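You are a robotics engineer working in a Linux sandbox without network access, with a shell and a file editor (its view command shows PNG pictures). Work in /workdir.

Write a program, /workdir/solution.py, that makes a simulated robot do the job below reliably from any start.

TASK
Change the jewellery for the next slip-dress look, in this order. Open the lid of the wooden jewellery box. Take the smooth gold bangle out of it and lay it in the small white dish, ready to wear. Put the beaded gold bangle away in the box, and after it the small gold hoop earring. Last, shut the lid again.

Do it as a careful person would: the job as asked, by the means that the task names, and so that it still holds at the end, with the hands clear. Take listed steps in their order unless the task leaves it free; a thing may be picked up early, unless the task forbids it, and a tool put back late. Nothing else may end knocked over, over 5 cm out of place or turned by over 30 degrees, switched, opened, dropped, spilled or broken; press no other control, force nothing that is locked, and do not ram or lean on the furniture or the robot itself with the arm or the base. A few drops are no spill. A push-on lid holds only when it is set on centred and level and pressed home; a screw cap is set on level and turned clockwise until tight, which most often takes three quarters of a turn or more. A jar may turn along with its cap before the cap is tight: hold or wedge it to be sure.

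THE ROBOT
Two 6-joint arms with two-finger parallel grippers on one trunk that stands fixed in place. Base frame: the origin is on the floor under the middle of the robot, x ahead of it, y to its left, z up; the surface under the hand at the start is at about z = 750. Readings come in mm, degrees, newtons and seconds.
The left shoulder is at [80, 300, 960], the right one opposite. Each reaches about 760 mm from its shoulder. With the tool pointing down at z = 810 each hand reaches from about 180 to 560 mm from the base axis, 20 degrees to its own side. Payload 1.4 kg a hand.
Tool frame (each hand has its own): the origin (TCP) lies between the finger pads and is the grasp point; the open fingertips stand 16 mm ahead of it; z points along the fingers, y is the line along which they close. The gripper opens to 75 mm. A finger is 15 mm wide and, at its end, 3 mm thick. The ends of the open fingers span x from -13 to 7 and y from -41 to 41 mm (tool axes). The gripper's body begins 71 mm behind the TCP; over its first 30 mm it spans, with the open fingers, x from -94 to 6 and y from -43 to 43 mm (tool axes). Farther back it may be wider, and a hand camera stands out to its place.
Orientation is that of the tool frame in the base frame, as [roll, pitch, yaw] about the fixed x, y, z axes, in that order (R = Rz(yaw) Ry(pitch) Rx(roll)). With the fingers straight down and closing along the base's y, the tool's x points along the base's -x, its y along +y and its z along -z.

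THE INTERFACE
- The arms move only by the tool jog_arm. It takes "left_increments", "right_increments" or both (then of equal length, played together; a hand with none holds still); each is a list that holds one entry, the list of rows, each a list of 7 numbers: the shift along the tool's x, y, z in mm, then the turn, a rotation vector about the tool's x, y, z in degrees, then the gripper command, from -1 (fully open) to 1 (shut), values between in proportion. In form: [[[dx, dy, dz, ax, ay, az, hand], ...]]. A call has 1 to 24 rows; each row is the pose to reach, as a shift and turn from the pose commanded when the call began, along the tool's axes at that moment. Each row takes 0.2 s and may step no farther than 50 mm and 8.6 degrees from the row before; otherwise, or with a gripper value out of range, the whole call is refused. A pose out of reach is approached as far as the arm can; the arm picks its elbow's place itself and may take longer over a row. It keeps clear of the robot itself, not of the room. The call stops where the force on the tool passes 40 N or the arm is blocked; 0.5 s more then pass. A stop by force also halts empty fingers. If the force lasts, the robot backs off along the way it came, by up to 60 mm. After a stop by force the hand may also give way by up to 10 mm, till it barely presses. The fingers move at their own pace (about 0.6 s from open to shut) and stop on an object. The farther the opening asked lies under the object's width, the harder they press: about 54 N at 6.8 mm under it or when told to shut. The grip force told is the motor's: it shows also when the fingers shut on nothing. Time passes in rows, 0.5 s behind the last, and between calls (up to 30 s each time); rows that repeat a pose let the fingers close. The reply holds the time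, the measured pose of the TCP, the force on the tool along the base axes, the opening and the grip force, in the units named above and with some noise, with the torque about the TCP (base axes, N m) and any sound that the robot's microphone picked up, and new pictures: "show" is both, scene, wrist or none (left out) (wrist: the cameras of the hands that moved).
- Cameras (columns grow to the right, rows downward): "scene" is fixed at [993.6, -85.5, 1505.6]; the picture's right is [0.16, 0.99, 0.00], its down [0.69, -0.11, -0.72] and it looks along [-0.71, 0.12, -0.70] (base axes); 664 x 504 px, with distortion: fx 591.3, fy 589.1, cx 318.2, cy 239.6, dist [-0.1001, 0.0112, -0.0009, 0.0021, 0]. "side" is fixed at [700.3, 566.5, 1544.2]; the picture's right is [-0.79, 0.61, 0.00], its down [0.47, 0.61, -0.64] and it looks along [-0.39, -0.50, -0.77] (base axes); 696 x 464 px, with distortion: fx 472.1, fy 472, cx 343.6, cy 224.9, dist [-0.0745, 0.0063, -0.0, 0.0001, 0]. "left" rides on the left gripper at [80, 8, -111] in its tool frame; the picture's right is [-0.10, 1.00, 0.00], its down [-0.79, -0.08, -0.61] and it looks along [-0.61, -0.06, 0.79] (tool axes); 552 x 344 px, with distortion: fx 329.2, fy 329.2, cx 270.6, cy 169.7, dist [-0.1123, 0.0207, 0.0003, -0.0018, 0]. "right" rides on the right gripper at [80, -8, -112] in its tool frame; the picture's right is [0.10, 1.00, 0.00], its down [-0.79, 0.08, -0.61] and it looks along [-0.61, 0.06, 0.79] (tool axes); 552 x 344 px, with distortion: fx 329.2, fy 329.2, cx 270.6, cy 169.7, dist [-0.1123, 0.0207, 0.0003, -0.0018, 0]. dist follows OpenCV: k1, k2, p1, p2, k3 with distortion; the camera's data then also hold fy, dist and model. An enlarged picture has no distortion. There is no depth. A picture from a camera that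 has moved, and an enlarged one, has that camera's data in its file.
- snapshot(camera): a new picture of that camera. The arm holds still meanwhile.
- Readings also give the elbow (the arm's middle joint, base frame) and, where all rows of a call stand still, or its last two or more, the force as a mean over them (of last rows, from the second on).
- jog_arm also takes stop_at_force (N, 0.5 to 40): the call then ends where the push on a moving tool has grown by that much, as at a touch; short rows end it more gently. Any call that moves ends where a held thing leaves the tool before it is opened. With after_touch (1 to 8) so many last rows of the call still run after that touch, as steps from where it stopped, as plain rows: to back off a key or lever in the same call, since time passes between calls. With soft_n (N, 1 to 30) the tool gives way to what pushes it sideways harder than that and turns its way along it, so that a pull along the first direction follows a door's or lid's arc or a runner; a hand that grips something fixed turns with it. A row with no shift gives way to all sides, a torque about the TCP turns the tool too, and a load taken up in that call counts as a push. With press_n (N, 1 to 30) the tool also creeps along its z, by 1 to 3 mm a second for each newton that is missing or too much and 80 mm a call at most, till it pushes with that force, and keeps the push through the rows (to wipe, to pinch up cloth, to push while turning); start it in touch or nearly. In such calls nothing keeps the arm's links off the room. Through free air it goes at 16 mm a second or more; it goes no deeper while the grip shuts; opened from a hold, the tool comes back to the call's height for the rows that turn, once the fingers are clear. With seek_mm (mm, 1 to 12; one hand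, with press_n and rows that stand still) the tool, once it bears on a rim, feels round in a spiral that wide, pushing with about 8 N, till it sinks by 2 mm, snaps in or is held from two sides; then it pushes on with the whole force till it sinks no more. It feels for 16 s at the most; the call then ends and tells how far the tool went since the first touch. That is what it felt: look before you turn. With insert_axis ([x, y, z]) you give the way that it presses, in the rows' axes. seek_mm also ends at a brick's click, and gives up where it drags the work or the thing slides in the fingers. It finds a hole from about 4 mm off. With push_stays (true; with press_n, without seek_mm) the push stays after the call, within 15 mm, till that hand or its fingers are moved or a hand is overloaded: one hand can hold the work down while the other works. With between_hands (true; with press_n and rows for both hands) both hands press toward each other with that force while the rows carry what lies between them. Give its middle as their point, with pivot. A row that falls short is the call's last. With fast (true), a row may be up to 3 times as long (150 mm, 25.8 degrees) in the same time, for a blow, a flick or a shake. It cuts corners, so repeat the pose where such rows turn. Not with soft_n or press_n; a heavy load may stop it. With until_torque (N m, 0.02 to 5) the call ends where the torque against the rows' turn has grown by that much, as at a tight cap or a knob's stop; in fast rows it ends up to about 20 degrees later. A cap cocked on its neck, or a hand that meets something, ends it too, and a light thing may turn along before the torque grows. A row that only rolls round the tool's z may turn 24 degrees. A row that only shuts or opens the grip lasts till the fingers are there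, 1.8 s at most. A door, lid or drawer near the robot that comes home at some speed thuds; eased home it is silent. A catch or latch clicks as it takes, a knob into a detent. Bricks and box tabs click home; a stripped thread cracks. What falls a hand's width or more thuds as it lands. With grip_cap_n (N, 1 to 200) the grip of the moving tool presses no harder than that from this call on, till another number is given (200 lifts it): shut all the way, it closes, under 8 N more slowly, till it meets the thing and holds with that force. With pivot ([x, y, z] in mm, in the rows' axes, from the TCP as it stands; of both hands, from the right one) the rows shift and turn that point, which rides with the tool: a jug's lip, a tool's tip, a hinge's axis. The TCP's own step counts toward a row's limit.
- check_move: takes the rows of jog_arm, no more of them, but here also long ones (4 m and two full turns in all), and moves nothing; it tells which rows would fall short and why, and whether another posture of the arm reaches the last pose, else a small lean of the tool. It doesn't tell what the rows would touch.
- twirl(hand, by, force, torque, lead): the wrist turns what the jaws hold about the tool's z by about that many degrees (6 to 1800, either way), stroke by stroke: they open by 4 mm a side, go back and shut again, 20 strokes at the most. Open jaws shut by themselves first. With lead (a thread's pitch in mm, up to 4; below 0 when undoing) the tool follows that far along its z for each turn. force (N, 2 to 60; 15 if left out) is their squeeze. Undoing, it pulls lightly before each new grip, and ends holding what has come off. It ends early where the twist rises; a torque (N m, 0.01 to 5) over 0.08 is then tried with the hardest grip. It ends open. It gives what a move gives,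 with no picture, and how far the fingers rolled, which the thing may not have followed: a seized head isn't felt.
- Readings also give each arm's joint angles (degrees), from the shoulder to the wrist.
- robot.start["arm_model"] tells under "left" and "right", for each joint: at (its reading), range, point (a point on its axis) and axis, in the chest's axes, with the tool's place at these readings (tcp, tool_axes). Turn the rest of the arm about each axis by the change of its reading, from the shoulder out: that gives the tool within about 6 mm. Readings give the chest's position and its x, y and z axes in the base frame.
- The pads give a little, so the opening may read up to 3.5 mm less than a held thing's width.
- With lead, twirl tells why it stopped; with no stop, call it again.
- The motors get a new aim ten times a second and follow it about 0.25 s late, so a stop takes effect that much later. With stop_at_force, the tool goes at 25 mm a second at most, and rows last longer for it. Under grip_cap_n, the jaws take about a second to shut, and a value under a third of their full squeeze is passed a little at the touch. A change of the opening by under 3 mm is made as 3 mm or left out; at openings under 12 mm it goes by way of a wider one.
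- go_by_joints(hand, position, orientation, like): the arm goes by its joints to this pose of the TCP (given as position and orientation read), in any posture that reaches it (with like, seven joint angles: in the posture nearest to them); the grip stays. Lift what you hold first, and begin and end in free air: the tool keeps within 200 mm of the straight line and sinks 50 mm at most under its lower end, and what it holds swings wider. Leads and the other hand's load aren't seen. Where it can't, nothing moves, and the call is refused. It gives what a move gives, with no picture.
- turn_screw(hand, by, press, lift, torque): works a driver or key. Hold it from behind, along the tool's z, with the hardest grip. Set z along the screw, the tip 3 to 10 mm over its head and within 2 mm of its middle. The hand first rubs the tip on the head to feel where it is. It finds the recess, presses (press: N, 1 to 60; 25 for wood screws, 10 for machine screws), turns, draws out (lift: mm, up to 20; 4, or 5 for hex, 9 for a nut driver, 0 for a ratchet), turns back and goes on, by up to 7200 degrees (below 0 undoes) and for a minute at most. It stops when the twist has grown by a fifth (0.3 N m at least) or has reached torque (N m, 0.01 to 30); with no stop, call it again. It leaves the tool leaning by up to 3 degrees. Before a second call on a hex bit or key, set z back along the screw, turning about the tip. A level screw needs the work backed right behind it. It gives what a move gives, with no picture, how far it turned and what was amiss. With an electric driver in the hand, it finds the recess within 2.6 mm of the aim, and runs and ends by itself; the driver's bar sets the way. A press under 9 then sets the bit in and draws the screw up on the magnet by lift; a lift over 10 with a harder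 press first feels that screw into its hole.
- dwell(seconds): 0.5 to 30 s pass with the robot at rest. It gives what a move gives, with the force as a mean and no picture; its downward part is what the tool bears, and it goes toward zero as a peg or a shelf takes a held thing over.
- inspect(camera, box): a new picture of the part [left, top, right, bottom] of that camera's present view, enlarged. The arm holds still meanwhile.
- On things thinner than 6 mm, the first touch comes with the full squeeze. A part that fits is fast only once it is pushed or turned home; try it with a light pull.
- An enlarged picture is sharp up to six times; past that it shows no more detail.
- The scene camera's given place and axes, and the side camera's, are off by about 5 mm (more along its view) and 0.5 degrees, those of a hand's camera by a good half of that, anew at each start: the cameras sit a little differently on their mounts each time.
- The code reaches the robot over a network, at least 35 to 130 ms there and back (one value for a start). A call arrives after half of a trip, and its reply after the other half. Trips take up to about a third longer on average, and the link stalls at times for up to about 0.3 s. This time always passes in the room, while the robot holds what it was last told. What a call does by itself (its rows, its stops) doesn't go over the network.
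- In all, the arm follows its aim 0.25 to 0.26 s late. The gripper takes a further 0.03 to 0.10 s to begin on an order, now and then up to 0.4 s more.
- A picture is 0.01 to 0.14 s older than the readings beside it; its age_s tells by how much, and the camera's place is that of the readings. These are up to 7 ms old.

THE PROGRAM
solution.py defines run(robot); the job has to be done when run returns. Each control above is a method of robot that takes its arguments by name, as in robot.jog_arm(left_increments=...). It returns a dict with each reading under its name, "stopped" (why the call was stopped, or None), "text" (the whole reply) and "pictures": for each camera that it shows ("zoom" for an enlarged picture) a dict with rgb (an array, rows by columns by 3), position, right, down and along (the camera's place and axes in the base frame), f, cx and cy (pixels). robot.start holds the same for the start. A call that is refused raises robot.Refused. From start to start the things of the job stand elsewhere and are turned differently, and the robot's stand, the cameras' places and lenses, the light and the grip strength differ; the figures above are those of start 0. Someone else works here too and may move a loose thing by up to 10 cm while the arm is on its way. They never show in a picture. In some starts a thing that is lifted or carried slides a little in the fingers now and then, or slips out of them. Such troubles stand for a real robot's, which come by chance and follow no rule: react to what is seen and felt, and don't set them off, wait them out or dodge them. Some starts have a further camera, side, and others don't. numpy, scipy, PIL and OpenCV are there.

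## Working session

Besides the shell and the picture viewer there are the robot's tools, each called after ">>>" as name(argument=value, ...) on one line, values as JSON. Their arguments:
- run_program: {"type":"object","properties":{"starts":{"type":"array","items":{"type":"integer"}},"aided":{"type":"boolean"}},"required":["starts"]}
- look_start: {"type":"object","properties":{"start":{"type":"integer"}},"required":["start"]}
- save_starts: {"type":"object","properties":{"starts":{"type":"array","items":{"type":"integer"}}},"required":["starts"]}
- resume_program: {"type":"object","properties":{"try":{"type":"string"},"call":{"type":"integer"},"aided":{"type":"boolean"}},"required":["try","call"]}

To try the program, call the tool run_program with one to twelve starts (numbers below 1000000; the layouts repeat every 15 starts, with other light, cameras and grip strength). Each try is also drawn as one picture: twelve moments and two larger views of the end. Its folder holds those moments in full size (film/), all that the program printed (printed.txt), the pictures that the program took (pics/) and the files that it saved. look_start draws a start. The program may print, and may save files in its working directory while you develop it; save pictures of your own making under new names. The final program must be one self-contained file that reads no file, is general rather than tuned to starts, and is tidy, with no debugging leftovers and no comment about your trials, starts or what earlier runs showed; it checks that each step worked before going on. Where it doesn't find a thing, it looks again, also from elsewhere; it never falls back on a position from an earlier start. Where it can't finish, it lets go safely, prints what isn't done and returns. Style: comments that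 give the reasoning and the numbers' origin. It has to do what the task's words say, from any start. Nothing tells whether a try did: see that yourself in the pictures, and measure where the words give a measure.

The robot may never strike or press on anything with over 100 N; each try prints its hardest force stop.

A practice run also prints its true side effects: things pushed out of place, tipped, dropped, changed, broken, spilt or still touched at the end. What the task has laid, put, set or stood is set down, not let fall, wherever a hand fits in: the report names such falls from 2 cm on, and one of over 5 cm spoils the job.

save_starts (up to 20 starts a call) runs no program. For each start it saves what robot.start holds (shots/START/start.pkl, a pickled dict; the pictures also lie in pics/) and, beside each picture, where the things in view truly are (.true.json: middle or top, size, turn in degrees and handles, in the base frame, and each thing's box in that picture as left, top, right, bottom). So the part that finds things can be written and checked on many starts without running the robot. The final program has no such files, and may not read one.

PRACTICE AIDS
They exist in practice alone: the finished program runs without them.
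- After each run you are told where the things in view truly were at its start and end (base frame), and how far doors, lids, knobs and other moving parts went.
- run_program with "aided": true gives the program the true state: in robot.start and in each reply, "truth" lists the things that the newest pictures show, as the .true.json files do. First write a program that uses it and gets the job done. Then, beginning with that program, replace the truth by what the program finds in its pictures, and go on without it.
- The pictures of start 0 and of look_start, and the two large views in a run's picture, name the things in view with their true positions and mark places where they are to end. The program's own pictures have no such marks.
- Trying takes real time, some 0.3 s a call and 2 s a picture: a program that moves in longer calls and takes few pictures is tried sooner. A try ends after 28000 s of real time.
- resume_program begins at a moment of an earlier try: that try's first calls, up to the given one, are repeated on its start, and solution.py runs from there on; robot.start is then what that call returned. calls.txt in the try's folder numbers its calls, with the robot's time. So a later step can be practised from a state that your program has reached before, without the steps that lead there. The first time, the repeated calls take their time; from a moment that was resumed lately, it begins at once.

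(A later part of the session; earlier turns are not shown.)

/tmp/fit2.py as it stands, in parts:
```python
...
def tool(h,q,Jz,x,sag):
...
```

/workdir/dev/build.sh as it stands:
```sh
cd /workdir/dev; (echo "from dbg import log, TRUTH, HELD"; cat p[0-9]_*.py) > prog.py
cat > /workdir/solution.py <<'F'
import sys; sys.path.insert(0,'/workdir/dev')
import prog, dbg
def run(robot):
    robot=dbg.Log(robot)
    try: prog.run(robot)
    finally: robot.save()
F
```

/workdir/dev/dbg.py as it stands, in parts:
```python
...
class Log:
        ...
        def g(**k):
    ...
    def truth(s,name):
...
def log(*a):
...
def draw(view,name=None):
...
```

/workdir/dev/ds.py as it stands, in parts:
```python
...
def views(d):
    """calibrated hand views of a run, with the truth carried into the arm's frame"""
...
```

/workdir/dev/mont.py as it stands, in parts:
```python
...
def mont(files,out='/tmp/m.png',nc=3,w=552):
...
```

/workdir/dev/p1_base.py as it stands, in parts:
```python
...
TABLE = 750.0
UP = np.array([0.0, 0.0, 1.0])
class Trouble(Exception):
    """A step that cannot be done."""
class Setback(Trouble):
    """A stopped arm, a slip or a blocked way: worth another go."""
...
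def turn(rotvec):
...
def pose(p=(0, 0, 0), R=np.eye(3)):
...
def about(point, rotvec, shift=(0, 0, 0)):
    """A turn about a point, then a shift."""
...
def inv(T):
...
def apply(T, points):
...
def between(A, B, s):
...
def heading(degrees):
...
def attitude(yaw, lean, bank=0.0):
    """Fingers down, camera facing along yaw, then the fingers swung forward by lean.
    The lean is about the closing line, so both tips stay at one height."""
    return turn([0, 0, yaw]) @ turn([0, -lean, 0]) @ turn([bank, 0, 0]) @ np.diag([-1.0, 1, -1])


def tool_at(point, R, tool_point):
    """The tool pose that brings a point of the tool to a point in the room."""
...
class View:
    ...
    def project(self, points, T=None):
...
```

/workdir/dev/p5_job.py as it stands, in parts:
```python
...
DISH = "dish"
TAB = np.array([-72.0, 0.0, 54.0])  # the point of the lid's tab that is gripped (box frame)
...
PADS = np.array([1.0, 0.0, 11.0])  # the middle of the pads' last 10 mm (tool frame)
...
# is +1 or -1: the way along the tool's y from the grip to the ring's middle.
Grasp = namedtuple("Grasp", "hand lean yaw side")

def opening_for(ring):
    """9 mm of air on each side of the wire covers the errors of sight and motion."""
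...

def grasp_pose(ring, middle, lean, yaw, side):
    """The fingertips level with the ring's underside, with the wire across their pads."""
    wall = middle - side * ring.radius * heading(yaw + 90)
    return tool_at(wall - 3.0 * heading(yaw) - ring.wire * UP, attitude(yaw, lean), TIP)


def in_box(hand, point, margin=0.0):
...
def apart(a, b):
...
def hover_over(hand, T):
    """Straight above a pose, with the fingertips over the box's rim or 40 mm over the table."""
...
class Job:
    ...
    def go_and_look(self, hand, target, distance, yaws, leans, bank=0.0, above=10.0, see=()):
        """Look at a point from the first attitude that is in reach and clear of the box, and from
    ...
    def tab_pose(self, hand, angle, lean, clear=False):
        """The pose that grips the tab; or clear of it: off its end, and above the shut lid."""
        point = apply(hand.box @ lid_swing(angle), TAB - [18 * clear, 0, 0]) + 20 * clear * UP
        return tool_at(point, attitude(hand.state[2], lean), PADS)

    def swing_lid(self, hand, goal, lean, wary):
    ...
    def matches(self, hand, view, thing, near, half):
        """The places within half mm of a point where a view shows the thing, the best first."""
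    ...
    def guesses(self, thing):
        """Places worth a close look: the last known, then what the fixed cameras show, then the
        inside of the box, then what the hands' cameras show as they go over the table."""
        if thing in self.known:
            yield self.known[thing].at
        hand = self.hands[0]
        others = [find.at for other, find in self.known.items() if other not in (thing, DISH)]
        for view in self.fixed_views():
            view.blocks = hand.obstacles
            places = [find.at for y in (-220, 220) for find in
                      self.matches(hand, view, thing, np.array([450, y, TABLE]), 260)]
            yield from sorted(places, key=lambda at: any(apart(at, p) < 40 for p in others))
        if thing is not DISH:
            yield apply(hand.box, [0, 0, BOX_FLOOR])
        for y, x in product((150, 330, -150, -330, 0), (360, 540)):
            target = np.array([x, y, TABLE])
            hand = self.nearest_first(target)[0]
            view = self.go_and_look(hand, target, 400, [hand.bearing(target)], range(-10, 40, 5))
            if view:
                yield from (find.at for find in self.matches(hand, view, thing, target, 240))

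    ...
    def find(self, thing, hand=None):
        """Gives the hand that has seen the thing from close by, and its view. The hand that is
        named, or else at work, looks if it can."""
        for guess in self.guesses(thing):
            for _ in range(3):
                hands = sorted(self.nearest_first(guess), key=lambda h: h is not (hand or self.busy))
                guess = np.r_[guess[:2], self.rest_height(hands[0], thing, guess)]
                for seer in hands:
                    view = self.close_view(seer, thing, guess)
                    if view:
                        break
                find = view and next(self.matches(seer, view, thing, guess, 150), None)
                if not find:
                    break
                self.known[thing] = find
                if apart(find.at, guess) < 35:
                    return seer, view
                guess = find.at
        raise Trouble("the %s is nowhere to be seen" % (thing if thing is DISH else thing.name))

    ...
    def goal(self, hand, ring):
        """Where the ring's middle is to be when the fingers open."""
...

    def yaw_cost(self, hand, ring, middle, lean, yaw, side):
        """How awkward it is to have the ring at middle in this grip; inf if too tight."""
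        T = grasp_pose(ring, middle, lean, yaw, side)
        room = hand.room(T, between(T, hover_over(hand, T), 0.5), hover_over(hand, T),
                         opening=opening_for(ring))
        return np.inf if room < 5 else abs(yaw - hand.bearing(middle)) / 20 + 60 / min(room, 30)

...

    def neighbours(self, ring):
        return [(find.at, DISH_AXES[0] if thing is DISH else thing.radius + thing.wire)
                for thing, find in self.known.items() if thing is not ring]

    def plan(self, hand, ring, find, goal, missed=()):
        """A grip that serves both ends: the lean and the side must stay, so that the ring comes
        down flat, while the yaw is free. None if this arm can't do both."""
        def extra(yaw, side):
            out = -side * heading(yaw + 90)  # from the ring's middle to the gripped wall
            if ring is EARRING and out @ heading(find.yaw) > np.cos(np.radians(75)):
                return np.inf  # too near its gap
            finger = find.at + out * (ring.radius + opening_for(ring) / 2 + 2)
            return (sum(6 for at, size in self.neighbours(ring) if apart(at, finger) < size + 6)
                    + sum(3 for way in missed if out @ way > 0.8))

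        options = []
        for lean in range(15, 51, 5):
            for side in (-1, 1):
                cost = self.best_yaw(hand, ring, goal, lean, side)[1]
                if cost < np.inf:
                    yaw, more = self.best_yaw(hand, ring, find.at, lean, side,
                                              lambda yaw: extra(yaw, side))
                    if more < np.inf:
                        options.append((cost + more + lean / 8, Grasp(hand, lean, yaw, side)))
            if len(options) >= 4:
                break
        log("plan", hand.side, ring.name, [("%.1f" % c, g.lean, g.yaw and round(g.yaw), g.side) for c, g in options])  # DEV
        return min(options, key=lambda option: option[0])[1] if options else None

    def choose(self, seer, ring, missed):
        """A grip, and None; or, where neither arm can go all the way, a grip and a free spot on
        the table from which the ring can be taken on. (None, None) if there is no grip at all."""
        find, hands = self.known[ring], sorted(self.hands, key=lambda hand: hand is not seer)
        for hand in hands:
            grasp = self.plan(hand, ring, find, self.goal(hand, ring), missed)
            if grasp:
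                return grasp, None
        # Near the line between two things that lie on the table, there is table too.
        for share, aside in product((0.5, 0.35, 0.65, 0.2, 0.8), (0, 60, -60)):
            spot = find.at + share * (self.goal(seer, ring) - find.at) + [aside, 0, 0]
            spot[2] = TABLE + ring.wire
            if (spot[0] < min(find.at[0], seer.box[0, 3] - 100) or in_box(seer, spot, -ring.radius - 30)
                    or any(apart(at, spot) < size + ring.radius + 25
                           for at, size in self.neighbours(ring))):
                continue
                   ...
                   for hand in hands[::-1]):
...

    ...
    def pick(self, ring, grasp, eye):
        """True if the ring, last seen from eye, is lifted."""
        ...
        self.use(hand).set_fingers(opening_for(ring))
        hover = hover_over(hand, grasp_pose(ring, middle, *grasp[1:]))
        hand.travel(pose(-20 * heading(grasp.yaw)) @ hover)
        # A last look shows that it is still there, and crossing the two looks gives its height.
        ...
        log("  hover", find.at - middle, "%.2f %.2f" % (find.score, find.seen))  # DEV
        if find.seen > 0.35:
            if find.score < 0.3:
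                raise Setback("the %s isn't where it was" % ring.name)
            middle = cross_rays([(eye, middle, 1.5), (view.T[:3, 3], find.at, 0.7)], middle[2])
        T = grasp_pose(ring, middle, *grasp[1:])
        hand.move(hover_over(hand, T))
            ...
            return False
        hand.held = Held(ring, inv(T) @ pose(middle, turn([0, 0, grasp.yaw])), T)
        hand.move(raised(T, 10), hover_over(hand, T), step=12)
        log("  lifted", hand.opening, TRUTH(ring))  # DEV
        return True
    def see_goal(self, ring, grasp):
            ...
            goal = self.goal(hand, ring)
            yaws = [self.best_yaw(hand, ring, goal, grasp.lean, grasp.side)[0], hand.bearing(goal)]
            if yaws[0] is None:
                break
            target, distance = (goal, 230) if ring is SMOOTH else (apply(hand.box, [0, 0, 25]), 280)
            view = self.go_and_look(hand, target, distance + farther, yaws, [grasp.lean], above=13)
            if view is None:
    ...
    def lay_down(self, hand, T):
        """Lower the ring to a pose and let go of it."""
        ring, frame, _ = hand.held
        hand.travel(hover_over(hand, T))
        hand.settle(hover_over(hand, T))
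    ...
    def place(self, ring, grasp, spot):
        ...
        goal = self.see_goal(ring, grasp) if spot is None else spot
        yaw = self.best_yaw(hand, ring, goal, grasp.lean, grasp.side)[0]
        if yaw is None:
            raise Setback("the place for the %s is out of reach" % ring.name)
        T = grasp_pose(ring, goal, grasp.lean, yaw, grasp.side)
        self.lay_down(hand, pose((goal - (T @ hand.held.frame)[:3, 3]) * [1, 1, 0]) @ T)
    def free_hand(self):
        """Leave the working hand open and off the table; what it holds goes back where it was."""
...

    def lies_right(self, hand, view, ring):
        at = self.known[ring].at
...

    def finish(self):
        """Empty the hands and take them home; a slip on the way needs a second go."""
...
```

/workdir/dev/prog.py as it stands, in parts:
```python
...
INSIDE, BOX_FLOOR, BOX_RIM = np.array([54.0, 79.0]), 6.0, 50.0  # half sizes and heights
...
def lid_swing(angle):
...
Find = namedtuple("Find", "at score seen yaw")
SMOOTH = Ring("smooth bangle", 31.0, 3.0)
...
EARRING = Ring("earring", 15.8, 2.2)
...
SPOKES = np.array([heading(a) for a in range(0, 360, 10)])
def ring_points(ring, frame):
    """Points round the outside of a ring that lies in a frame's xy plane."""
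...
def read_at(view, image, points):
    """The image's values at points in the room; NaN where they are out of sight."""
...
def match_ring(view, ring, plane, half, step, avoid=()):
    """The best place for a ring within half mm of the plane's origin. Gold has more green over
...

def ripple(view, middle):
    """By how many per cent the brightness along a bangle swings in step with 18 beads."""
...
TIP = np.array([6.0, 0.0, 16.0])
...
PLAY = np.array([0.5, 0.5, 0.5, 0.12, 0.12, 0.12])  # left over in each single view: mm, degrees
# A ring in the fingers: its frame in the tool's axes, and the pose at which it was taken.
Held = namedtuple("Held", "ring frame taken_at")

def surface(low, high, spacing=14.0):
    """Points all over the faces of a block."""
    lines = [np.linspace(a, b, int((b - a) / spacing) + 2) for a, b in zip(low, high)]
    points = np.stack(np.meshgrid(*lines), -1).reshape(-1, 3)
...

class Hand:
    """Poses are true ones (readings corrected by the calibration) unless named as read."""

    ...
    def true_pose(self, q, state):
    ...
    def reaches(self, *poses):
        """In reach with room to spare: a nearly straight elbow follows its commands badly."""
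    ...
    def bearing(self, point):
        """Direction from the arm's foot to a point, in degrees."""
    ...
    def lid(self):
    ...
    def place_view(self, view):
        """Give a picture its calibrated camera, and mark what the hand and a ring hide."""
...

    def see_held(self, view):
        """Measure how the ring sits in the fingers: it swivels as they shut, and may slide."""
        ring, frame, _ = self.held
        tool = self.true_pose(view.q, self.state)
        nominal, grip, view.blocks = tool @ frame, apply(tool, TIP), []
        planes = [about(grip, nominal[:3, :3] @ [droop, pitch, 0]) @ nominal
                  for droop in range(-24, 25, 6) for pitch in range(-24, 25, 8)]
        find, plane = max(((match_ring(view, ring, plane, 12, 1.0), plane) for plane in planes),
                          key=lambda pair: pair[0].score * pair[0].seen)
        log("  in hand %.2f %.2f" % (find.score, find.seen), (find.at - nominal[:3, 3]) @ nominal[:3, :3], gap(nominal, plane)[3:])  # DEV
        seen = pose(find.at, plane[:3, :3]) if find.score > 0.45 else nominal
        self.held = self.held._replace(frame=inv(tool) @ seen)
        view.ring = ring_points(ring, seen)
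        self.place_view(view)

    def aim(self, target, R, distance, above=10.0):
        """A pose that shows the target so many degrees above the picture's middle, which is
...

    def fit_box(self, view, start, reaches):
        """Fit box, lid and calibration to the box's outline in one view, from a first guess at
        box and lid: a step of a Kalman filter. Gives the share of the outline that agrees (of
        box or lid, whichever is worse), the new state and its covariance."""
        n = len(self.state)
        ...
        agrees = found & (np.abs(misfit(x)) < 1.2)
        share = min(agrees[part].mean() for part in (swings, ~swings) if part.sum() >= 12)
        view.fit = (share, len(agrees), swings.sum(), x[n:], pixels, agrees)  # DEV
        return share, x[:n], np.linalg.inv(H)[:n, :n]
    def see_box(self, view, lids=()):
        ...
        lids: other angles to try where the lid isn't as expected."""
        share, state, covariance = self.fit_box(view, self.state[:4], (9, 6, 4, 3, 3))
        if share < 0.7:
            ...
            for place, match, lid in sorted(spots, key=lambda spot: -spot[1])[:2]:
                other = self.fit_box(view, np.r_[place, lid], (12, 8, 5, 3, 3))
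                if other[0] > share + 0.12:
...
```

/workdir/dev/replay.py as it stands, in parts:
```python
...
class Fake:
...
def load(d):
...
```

View /tmp/m.png

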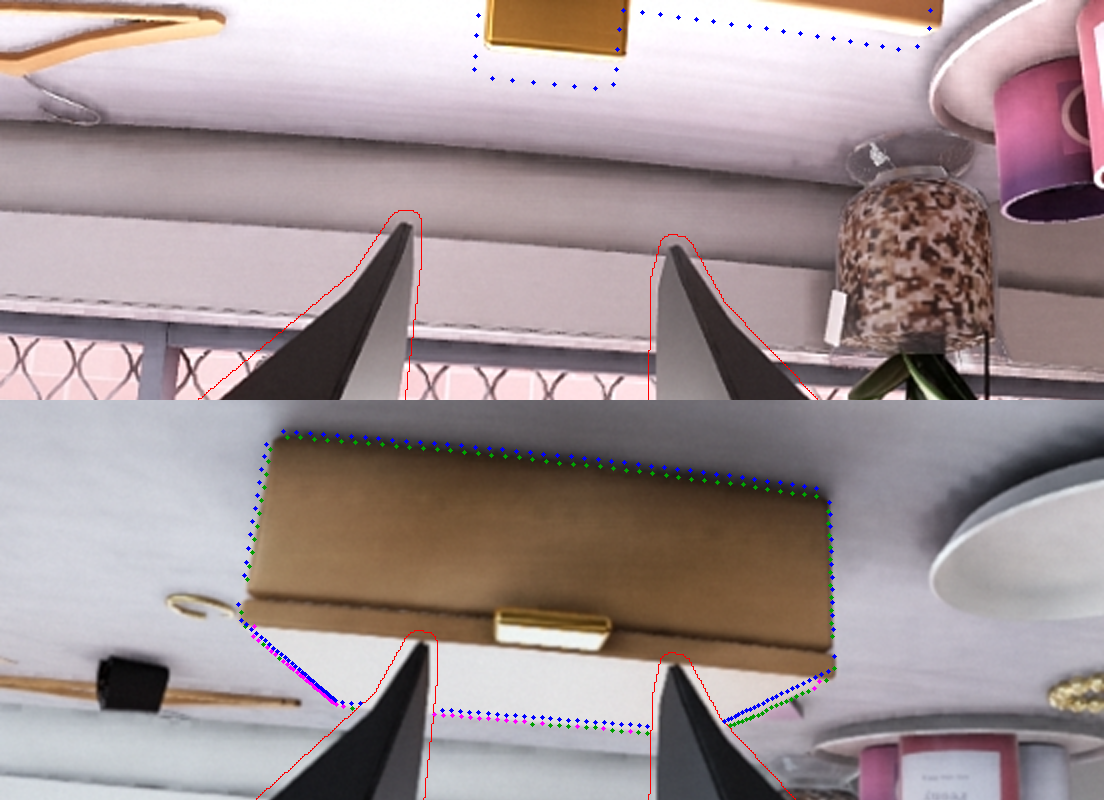

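```bash
cd /workdir; cat > /tmp/g.py <<'F'
import sys,time; sys.path.insert(0,'/workdir/dev');sys.path.insert(0,'/workdir')
from ds import *
from mont import mont
RN={'plain bangle':SMOOTH,'beaded bangle':BEADED,'hoop earring':EARRING}
ims=[]
for d in sorted(glob.glob('runs/015_*')):
    for v in views(d):
        if not v.held: continue
        n=min(RN,key=lambda n:np.linalg.norm(v.at.get(n,np.zeros(3))-v.tool[:3,3]));r=RN[n]
        y=v.tool[:3,1];yaw=np.degrees(np.arctan2(y[1],y[0]))-90
        side=np.sign((v.at[n]-v.tool[:3,3])@y)
        wall=apply(v.tool,TIP)+3.*heading(yaw)+r.wire*UP
        nom=pose(wall+side*r.radius*heading(yaw+90),turn([0,0,yaw]));v.blocks=[]
        t=time.time();best=None
        for droop in range(-30,31,6):
            for pitch in range(-18,43,6):
                P=about(wall,-side*droop*heading(yaw)+pitch*heading(yaw+90))@nom
                f=match_ring(v,r,P,.6*r.radius,1.)
                if best is None or f.score*f.seen>best[0].score*best[0].seen: best=(f,P,droop,pitch)
        f,P,droop,pitch=best
        print(d[14:],v.call,n[:5],'%.2f %.2f'%(f.score,f.seen),droop,pitch,'tilt',v.truth[n]['tilt'],'off',(f.at-nom[:3,3])@nom[:3,:3],'true',(v.at[n]-nom[:3,3])@nom[:3,:3],'%.1fs'%(time.time()-t))
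        im=dbg.draw(v)
        for p in v.project(f.at+r.radius*SPOKES@P[:3,:3].T): cv2.circle(im,tuple((p*2+1).astype(int)),4,(255,0,0),-1)
        if f.score<.5 or v.truth[n]['tilt']>15: ims.append(im[100:500,200:900])
mont(ims[:12],nc=4,w=400)
F
python /tmp/g.py
```

```text
10 55 plain 0.67 0.78 0 24 tilt 23 off [-16.4   7.    7.3] true [-8.6  0.5 -0.6] 0.9s
10 82 beade 0.60 0.67 0 0 tilt 1 off [ 3. -2.  0.] true [ 6.4 -2.2 -0.8] 1.0s
10 109 hoop  0.29 0.69 -24 12 tilt 8 off [-8.2 -3.6  7.4] true [-0.2 -4.  -0.3] 0.4s
13 55 plain 0.83 0.78 0 6 tilt 6 off [-4.  -2.   0.4] true [-5.  -5.5  0.1] 0.9s
13 80 beade 0.45 0.72 0 12 tilt 1 off [-3.9 -4.   0.8] true [ 2.9 -2.8 -0.3] 0.8s
13 105 hoop  0.21 0.64 12 18 tilt 16 off [-3.3  3.2 -1.7] true [-4.1  3.8 -0.5] 0.4s
3 55 plain 0.69 0.75 -6 12 tilt 12 off [-8.5  4.2  4.7] true [-1.7  0.7  2.1] 0.6s
3 80 beade 0.63 0.64 0 0 tilt 1 off [ 4. -4.  0.] true [ 7.2 -3.1  0.2] 0.7s
3 103 hoop  0.53 0.69 -12 18 tilt 19 off [-8.1  2.6  5.6] true [-1.5  0.1  0.3] 0.4s
5 102 beade 0.56 0.67 0 0 tilt 1 off [ 3. -3.  0.] true [ 5.5 -2.8 -0.2] 0.9s
5 59 plain 0.64 0.78 0 30 tilt 2 off [ 8.7 -3.  -5. ] true [-1.7  1.1  1.5] 0.6s
5 128 hoop  0.47 0.61 0 12 tilt 6 off [-0. -0.  0.] true [ 1.3 -4.  -1.9] 0.3s
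6 56 plain 0.67 0.72 12 12 tilt 15 off [-3.6  0.6 -5.8] true [-4.4 -1.3 -6.1] 0.8s
6 80 beade 0.31 0.67 6 0 tilt 0 off [ 9.   2.8 -3.8] true [ 1.  -3.1 -1.1] 0.9s
6 106 hoop  0.25 0.75 6 12 tilt 7 off [-7.  -1.  -0.3] true [-3.5 -1.9 -2.3] 0.3s
7 55 plain 0.82 0.78 0 6 tilt 7 off [-5.  -2.   0.5] true [-3.3 -3.6  1.9] 0.7s
7 82 beade 0.61 0.69 0 0 tilt 0 off [ 0. -3.  0.] true [ 3.2 -1.8 -1.3] 1.0s
8 63 plain 0.80 0.78 -6 12 tilt 14 off [-6.5 -2.2  4.5] true [-6.4 -2.5  2.5] 0.5s
8 86 beade 0.29 0.67 0 0 tilt 0 off [ 3. -3.  0.] true [ 3.9 -3.  -1.2] 0.6s
8 110 hoop  0.36 0.75 -6 12 tilt 12 off [-7.7  3.2  3. ] true [-3.5  1.5 -1.4] 0.4s
9 56 plain 0.20 0.53 18 12 tilt 30 off [17.  14.5 -9.2] true [-12.   -0.7  -2.8] 0.9s
```

View /tmp/m.png

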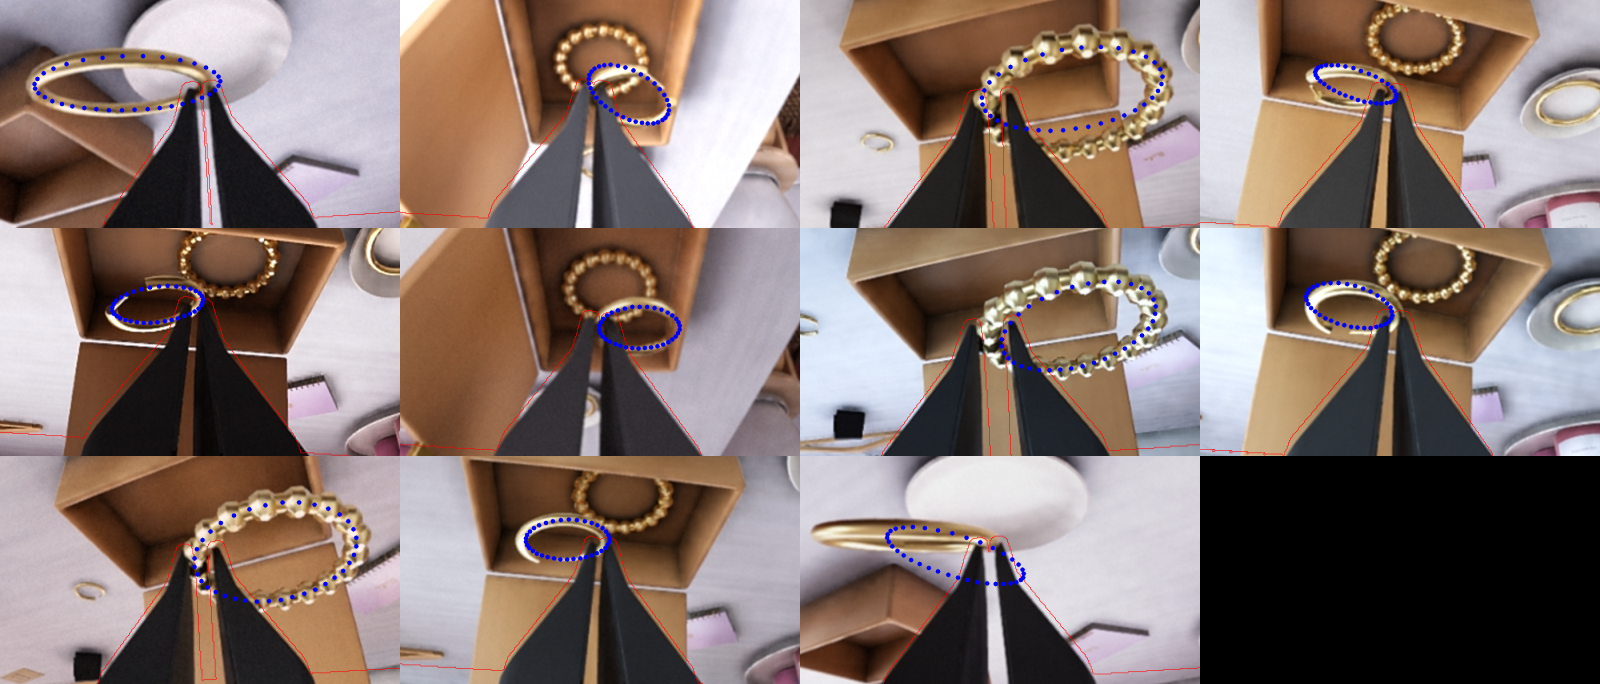

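```bash
cd /workdir; cat > /tmp/g.py <<'F'
import sys,time; sys.path.insert(0,'/workdir/dev');sys.path.insert(0,'/workdir')
from ds import *
from mont import mont
RN={'plain bangle':SMOOTH,'beaded bangle':BEADED,'hoop earring':EARRING}
def score(view,ring,mid,Rs):
    a=view.rgb.astype(np.float32);img=cv2.GaussianBlur(a[...,1]-a[...,2],(0,0),1)
    out=np.einsum('nij,kj->nki',Rs,SPOKES);pts=mid[:,None]+ring.radius*out
    tang=np.cross(Rs[:,None,:,2],out);n=np.cross(tang,pts-view.T[:3,3]);n/=np.linalg.norm(n,axis=-1,keepdims=True)
    w=ring.wire
    inner,*wire,outer=(read_at(view,img,pts+d*n) for d in(-w-1.8,-.6*w,0,.6*w,w+1.8))
    ridge=sum(wire)/3-np.minimum(inner,outer)*MIX-np.maximum(inner,outer)*(1-MIX)
    votes=np.maximum(ridge/(np.abs(ridge)+15),-.3)
    return np.nanmean(votes,1)
for MIX in (0,.5):
  E=[]
  for d in sorted(glob.glob('runs/01[345]_*')):
    for v in views(d):
        if not v.held: continue
        n=min(RN,key=lambda n:np.linalg.norm(v.at.get(n,np.zeros(3))-v.tool[:3,3]));r=RN[n]
        if r is not SMOOTH: continue
        y=v.tool[:3,1];yaw=np.degrees(np.arctan2(y[1],y[0]))-90
        side=np.sign((v.at[n]-v.tool[:3,3])@y)
        wall=apply(v.tool,TIP)+3.*heading(yaw)+r.wire*UP;Y=turn([0,0,yaw])
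        nom=wall+side*r.radius*heading(yaw+90);v.blocks=[]
        G=np.array(list(product(range(-30,31,3),range(-12,40,4),range(-18,19,3),(-1.5,0,1.5))),float)
        Rs=Y@Rotation.from_euler('ZYX',G[:,:3]*[-side,1,-side],degrees=True).as_matrix() if 0 else Y@Rotation.from_euler('YXZ',G[:,[1,2,0]]*[1,-side,-side],degrees=True).as_matrix()
        mid=wall+G[:,3:]*UP+Rs@[0,side*r.radius,0]
        s=score(v,r,mid,Rs);s2=s-.0001*G[:,2]**2
        w=np.exp((s2-s2.max())/.02);m=w@mid/w.sum();k=s2.argmax()
        t=(v.at[n]-nom)@Y;e=(m-nom)@Y;E.append((e[0]-t[0],t[0]))
        if MIX==0: print(d[9:],'%.2f'%s[k],G[k],'tilt',v.truth[n]['tilt'],'off',e,'true',t)
  E=np.array(E);print(MIX,E[:,0],E.mean(0),E.std(0))
F
python /tmp/g.py
```

```text
start0 0.73 [18.   0.   0.  -1.5] tilt 2 off [ 8.7  1.3 -0.8] true [ 9.  -0.4 -0.7]
start1 0.54 [-12.    8.   -3.   -1.5] tilt 11 off [-7.1  1.1  2. ] true [-8.   1.6 -0.2]
start11 0.62 [-3.   4.   0.  -1.5] tilt 7 off [-1.9 -0.1 -0.8] true [-4.  -3.9 -1.9]
start2 0.68 [-27.   20.   -6.   -1.5] tilt 20 off [-11.8   3.3   6. ] true [-8.1  4.1  0.8]
start7 0.59 [-6.   4.  -3.  -1.5] tilt 7 off [-3.8 -0.4  0.5] true [-3.5 -4.5  0.8]
start10 0.51 [-24.   24.    0.   -1.5] tilt 23 off [-12.1   3.    3.9] true [-8.6  0.5 -0.6]
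start13 0.64 [-9.   4.  -3.  -1.5] tilt 6 off [-5.3 -0.6  0.2] true [-5.  -5.5  0.1]
start3 0.34 [ 0.   8.   0.  -1.5] tilt 12 off [-3.   0.6  1.7] true [-1.7  0.7  2.1]
start5 0.66 [ 6.   0.  -3.  -1.5] tilt 2 off [ 3.8  0.4 -1.8] true [-1.7  1.1  1.5]
start6 0.50 [-3.  12.   9.  -1.5] tilt 15 off [-2.8  0.6 -6. ] true [-4.4 -1.3 -6.1]
start7 0.60 [-6.   4.  -3.  -1.5] tilt 7 off [-5.  -0.6  0.5] true [-3.3 -3.6  1.9]
start8 0.64 [-18.   12.   -9.   -1.5] tilt 14 off [-10.1  -2.5   5.9] true [-6.4 -2.5  2.5]
start9 0.23 [-27.  32.  12.   0.] tilt 30 off [-14.1   3.7   2.2] true [-12.   -0.7  -2.8]
0 [-0.3  0.9  2.1 -3.7 -0.3 -3.4 -0.3 -1.2  5.4  1.7 -1.7 -3.7 -2.1] [-0.5 -4.4] [2.5 4.8]
0.5 [-0.4 -0.2  1.3 -3.6 -0.8 -3.4  0.  -1.6  4.9 -0.2 -2.2 -2.4  1.1] [-0.6 -4.4] [2.2 4.8]
```

```bash
cd /workdir; python - <<'F'
def edit(p,*pairs):
    s=open(p).read()
    for a,b in pairs:
        assert s.count(a)==1,(p,a,s.count(a))
        s=s.replace(a,b)
    open(p,'w').write(s)
def cut(p,a,b,new):
    s=open(p).read();i=s.index(a);j=s.index(b,i);open(p,'w').write(s[:i]+new+s[j:])
edit('dev/p1_base.py',('''    """Fingers down, camera facing along yaw, then the fingers swung forward by lean.
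    The lean is about the closing line, so both tips stay at one height."""
    return turn([0, 0, yaw]) @ turn([0, -lean, 0]) @ turn([bank, 0, 0]) @ np.diag([-1.0, 1, -1])''','''    """Fingers down, camera facing along yaw, then the fingers swung forward by lean and sideways
    by bank. The lean is about the closing line, so it leaves both tips at one height."""
    return turn([0, 0, yaw]) @ turn([bank, 0, 0]) @ turn([0, -lean, 0]) @ np.diag([-1.0, 1, -1])'''))
edit('dev/p3_things.py',('''def ripple(''','''def ring_scores(view, ring, frames):
    """How well a ring matches the view in each of many frames, at any slant."""
    a = cv2.GaussianBlur(view.rgb, (0, 0), 1).astype(np.float32)
    out = SPOKES @ frames[:, :3, :3].transpose(0, 2, 1)
    wire = frames[:, None, :3, 3] + ring.radius * out
    across = np.cross(np.cross(frames[:, None, :3, 2], out), wire - view.T[:3, 3])
    across /= np.linalg.norm(across, axis=-1, keepdims=True)
    on, beside = (np.mean([read_at(view, a[..., 1] - a[..., 2], wire + d * across) for d in ds], 0)
                  for ds in (np.array([-0.6, 0, 0.6]) * ring.wire, np.array([-1, 1]) * (ring.wire + 2)))
    votes = np.maximum((on - beside) / (np.abs(on - beside) + 15), -0.3)
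    return np.nansum(votes, 1) / np.maximum(np.isfinite(votes).sum(1), 1)


def ripple('''))
cut('dev/p4_hand.py','# A ring in the fingers','\n\ndef surface','')
edit('dev/p4_hand.py',('''class Hand:
''','''class Held:
    """A ring in the fingers. pinch is a frame (in the tool's axes) on its wire, with y toward its
    middle and z up; taken_at is the pose at which the fingers shut."""

    def __init__(self, ring, pinch, taken_at):
        self.ring, self.pinch, self.taken_at = ring, pinch, taken_at
        self.frame = self.swung(np.zeros(3))

    def swung(self, rotvec):
        return self.pinch @ pose(R=turn(rotvec)) @ pose([0, self.ring.radius, 0])


class Hand:
'''),('''        share = min(agrees[part].mean() for part in (swings, ~swings) if part.sum() >= 12)
''','''        parts = (swings, ~swings) if both else (swings | ~swings,)
        share = min(agrees[part].mean() for part in parts if part.sum() >= 12)
'''),('def fit_box(self, view, start, reaches):','def fit_box(self, view, start, reaches, both):'),
('''Gives the share of the outline that agrees (of
        box or lid, whichever is worse), the new state and its covariance."""''','''Gives the share of the outline that agrees (with
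        both, that of box or lid, whichever is worse), the new state and its covariance."""'''),
('self.fit_box(view, self.state[:4], (9, 6, 4, 3, 3))','self.fit_box(view, self.state[:4], (9, 6, 4, 3, 3), len(lids))'),
('(12, 8, 5, 3, 3))','(12, 8, 5, 3, 3), len(lids))'))
cut('dev/p4_hand.py','    def see_held','    def aim(','''    def see_held(self, view):
        """Measure how the ring sits in the fingers: it swivels and tips as they shut."""
        held, tool, view.blocks = self.held, self.true_pose(view.q, self.state), []
        swings = np.array(list(product(range(-18, 19, 3), range(-36, 37, 4), range(-30, 31, 3))))
        scores = ring_scores(view, held.ring, np.array([tool @ held.swung(s) for s in swings]))
        # Drooping looks much like swivelling but is rarer; near ties are averaged.
        weights = np.exp((scores - (swings[:, 0] / 100) ** 2) / 0.02)
        held.frame = held.swung(weights @ swings / weights.sum())
        log("  in hand %.2f" % scores.max(), weights @ swings / weights.sum())  # DEV
        view.ring = ring_points(held.ring, tool @ held.frame)
        self.place_view(view)

''')
edit('dev/p5_job.py',
('"hand lean yaw side"','"hand yaw lean bank side"'),
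('''def grasp_pose(ring, middle, lean, yaw, side):
    """The fingertips level with the ring's underside, with the wire across their pads."""
    wall = middle - side * ring.radius * heading(yaw + 90)
    return tool_at(wall - 3.0 * heading(yaw) - ring.wire * UP, attitude(yaw, lean), TIP)
''','''def outward(grasp):
    """The way from the ring's middle to the gripped wall."""
    return heading(grasp.yaw - 90 * grasp.side)


def grasp_pose(ring, middle, grasp):
    """The fingertips level with the ring's underside, with the wire across their pads."""
    tip = middle + ring.radius * outward(grasp) - 3.0 * heading(grasp.yaw) - ring.wire * UP
    return tool_at(tip, attitude(grasp.yaw, grasp.lean, grasp.bank), TIP)
'''),
('''        """The pose that grips the tab; or clear of it: off its end, and above the shut lid."""
        point = apply(hand.box @ lid_swing(angle), TAB - [18 * clear, 0, 0]) + 20 * clear * UP
        return tool_at(point, attitude(hand.state[2], lean), PADS)
''','''        """The pose that grips the tab, or that is drawn back clear of it."""
        return tool_at(apply(hand.box @ lid_swing(angle), TAB), attitude(hand.state[2], lean),
                       PADS + 34 * clear * UP)
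'''),
('''            places = [find.at for y in (-220, 220) for find in
                      self.matches(hand, view, thing, np.array([450, y, TABLE]), 260)]
            yield from sorted(places, key=lambda at: any(apart(at, p) < 40 for p in others))
''','''            finds = [find for y in (-220, 220) for find in
                     self.matches(hand, view, thing, np.array([450, y, TABLE]), 260)]
            finds.sort(key=lambda find: any(apart(find.at, at) < 40 for at in others) - find.score)
            yield from (find.at for find in finds)
'''),
('''The hand that is
        named, or else at work, looks if it can."""''','''The hand that is
        named looks if it can, else the nearer one."""'''),
('key=lambda h: h is not (hand or self.busy))','key=lambda each: each is not hand)'),
)
cut('dev/p5_job.py','    def yaw_cost','    def neighbours','''    def awkward(self, ring, middle, grasp):
        """How awkward it is to have the ring at middle in this grip; inf if too tight."""
        hand, T = grasp.hand, grasp_pose(ring, middle, grasp)
        room = hand.room(T, between(T, hover_over(hand, T), 0.5), hover_over(hand, T),
                         opening=opening_for(ring))
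        return np.inf if room < 5 else abs(grasp.yaw - hand.bearing(middle)) / 20 + 60 / min(room, 30)

    def best_yaw(self, ring, middle, grasp, extra=lambda grasp: 0):
        """The grip at its least awkward yaw that is in reach, and its cost; or (None, inf)."""
        hand = grasp.hand
        grasps = [grasp._replace(yaw=hand.bearing(middle) + yaw) for yaw in range(-75, 76, 15)]
        costs = [self.awkward(ring, middle, each) + extra(each) for each in grasps]
        for i in np.argsort(costs):
            T = grasp_pose(ring, middle, grasps[i])
            if costs[i] < np.inf and hand.reaches(T, hover_over(hand, T)):
                return grasps[i], costs[i]
        return None, np.inf

''')
cut('dev/p5_job.py','    def plan(','    def choose','''    def plan(self, hand, ring, find, goal, missed=()):
        """A grip that serves both ends: only the yaw may differ, so that the ring comes down flat.
        Small leans pinch lowest; a bank lifts one fingertip, so it is only for getting past the
        lid. None if this arm can't do both."""
        def extra(grasp):
            out = outward(grasp)
            if ring is EARRING and out @ heading(find.yaw) > np.cos(np.radians(75)):
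                return np.inf  # too near its gap
            finger = find.at + out * (ring.radius + opening_for(ring) / 2 + 2)
            return (sum(6 for at, size in self.neighbours(ring) if apart(at, finger) < size + 6)
                    + sum(3 for way in missed if out @ way > 0.8))

        options = []
        for bank, lean, side in product((0, 9, -9, 18, -18), range(15, 46, 5), (-1, 1)):
            grasp, cost = self.best_yaw(ring, find.at, Grasp(hand, 0, lean, bank, side), extra)
            if grasp:
                cost += self.best_yaw(ring, goal, grasp)[1] + lean / 8 + abs(bank) / 3
                if cost < np.inf:
                    options.append((cost, grasp))
            if len(options) >= 4:
                break
        log("plan", hand.side, ring.name, [("%.1f" % c, round(g.yaw), *g[2:]) for c, g in options])  # DEV
        return min(options, key=lambda option: option[0])[1] if options else None

''')
edit('dev/p5_job.py',
('grasp_pose(ring, middle, *grasp[1:]))\n        hand.travel','grasp_pose(ring, middle, grasp))\n        hand.travel'),
('''        if find.seen > 0.35:
            if find.score < 0.3:
                raise Setback("the %s isn't where it was" % ring.name)
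            middle''','''        if find.seen > 0.35 and find.score < 0.17:
            raise Setback("the %s isn't where it was" % ring.name)
        if find.seen > 0.35 and find.score > 0.45:
            middle'''),
('T = grasp_pose(ring, middle, *grasp[1:])','T = grasp_pose(ring, middle, grasp)'),
('''        hand.held = Held(ring, inv(T) @ pose(middle, turn([0, 0, grasp.yaw])), T)
''','''        # The pads squeeze the wire about 1.5 mm toward their ends.
        pinch = pose(middle + ring.radius * outward(grasp) - 1.5 * UP,
                     turn([0, 0, grasp.yaw + 90 - 90 * grasp.side]))
        hand.held = Held(ring, inv(T) @ pinch, T)
'''),
('''            yaws = [self.best_yaw(hand, ring, goal, grasp.lean, grasp.side)[0], hand.bearing(goal)]
            if yaws[0] is None:
                break
''','''            grasp = self.best_yaw(ring, goal, grasp)[0]
            if grasp is None:
                break
'''),
('''view = self.go_and_look(hand, target, distance + farther, yaws, [grasp.lean], above=13)''','''view = self.go_and_look(hand, target, distance + farther, [grasp.yaw, hand.bearing(goal)],
                                    [grasp.lean], grasp.bank, above=13)'''),
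('        ring, frame, _ = hand.held\n','        ring, frame = hand.held.ring, hand.held.frame\n'),
('''        yaw = self.best_yaw(hand, ring, goal, grasp.lean, grasp.side)[0]
        if yaw is None:''','''        grasp = self.best_yaw(ring, goal, grasp)[0]
        if grasp is None:'''),
('T = grasp_pose(ring, goal, grasp.lean, yaw, grasp.side)','T = grasp_pose(ring, goal, grasp)'),
)
cut('dev/p5_job.py','    def lies_right','    def finish','''    def off_place(self, hand, view, ring):
        """How many mm too far out the ring lies; 0 or less if it is in its place."""
        at = self.known[ring].at
        if ring is not SMOOTH:
            return (np.abs(apply(inv(hand.box), at)[:2]) + ring.radius - INSIDE).max() - 2
        if in_box(hand, at):
            return np.inf
        view.ring = ring_points(ring, pose(at))
        dish = next(self.matches(hand, hand.place_view(view), DISH, at, 30), None)
        if dish:
            self.known[DISH] = dish
        else:
            self.find(DISH, hand)
        # The dish's rim is 11 to 18 mm from the outside of a bangle in its middle.
        return apart(at, self.known[DISH].at) - 13

    def put(self, ring):
        """Bring a ring to its place and see it lie there. One that slips out, or isn't where it
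        was, is looked for and taken again."""
        missed, laid, hand = [], False, None
        for _ in range(9):
            try:
                self.free_hand()
                if ring is SMOOTH and DISH not in self.known:
                    hand = self.find(DISH)[0]
                    self.known.setdefault(ring, Find(apply(hand.box, [0, 0, BOX_FLOOR]), 0, 0, 0))
                seer, view = self.find(ring, hand)
                off = self.off_place(seer, view, ring)
                log("off", off)  # DEV
                if laid and off <= 0:
                    return
                # One that has fallen into its place or lies a little aside is set down anew, but
                # left in peace where it can't be gripped.
                grasp, spot = self.choose(seer, ring, missed)
                if off < 7 and (grasp is None or len(missed) >= 2):
                    return
                if grasp is None:
                    raise Trouble("neither hand can take the %s" % ring.name)
                hand, laid = grasp.hand, False
                if hand is seer:  # otherwise that arm has to see it for itself first
                    missed.append(outward(grasp))
                    if self.pick(ring, grasp, view.T[:3, 3]):
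                        missed = []
                        self.place(ring, grasp, spot)
                        laid = True
            except Setback as setback:
                log("SETBACK", setback)  # DEV
                print("Trying again:", setback)
                if ring is SMOOTH and self.busy and self.busy.held:
                    self.known.pop(DISH, None)
        raise Trouble("the %s won't go into its place" % ring.name)

''')
F
sh dev/build.sh; cat > /tmp/p.py <<'F'
import sys,time; sys.path.insert(0,'/workdir/dev')
from replay import *
import prog
prog.log=print
st=pickle.load(open('shots/7/start.pkl','rb'))
J=Job(Fake(st))
for h in J.hands: h.state[:4]=(482,-57,1,105)
h=J.hands[1]
for at,yaw in [((589,-160),29),((589,-160),-90),((589,-160),90),((600,-165),-60),((560,-160),-60),((480,-165),-90),((400,-60),0),((385,-100),90)]:
    t=time.time();g=J.plan(h,EARRING,Find(np.r_[at,752.2],1,1,yaw),J.goal(h,EARRING));print(at,yaw,'%.1fs'%(time.time()-t))
F
python /tmp/p.py
```

```text
plan right earring [('25.6', 30, 20, 9, 1), ('31.2', 90, 45, -9, -1), ('29.1', 90, 45, -18, -1)]
(589, -160) 29 1.9s
plan right earring [('31.2', 90, 45, -9, -1), ('29.1', 90, 45, -18, -1)]
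(589, -160) -90 1.1s
plan right earring [('25.6', 30, 20, 9, 1), ('31.2', 90, 45, -9, -1), ('29.1', 90, 45, -18, -1)]
(589, -160) 90 1.6s
plan right earring [('31.0', 89, 40, -9, -1), ('30.1', 89, 45, -9, -1), ('31.3', 89, 40, -18, -1), ('28.0', 89, 45, -18, -1)]
(600, -165) -60 1.8s
plan right earring [('31.2', 91, 45, -9, -1), ('26.2', 91, 35, -18, -1), ('26.2', 91, 40, -18, -1), ('28.6', 91, 45, -18, -1)]
(560, -160) -60 1.5s
plan right earring [('21.9', 93, 25, 0, -1), ('28.3', 78, 25, 0, 1), ('19.2', 93, 30, 0, -1), ('20.9', 93, 35, 0, -1)]
(480, -165) -90 0.3s
plan right earring [('15.8', 80, 15, 0, -1), ('14.7', 80, 20, 0, -1), ('15.4', 80, 25, 0, -1), ('16.9', 80, 30, 0, -1)]
(400, -60) 0 0.2s
plan right earring [('12.2', 77, 15, 0, -1), ('15.9', 2, 15, 0, 1), ('11.5', 77, 20, 0, -1), ('16.0', 2, 20, 0, 1)]
(385, -100) 90 0.1s
```

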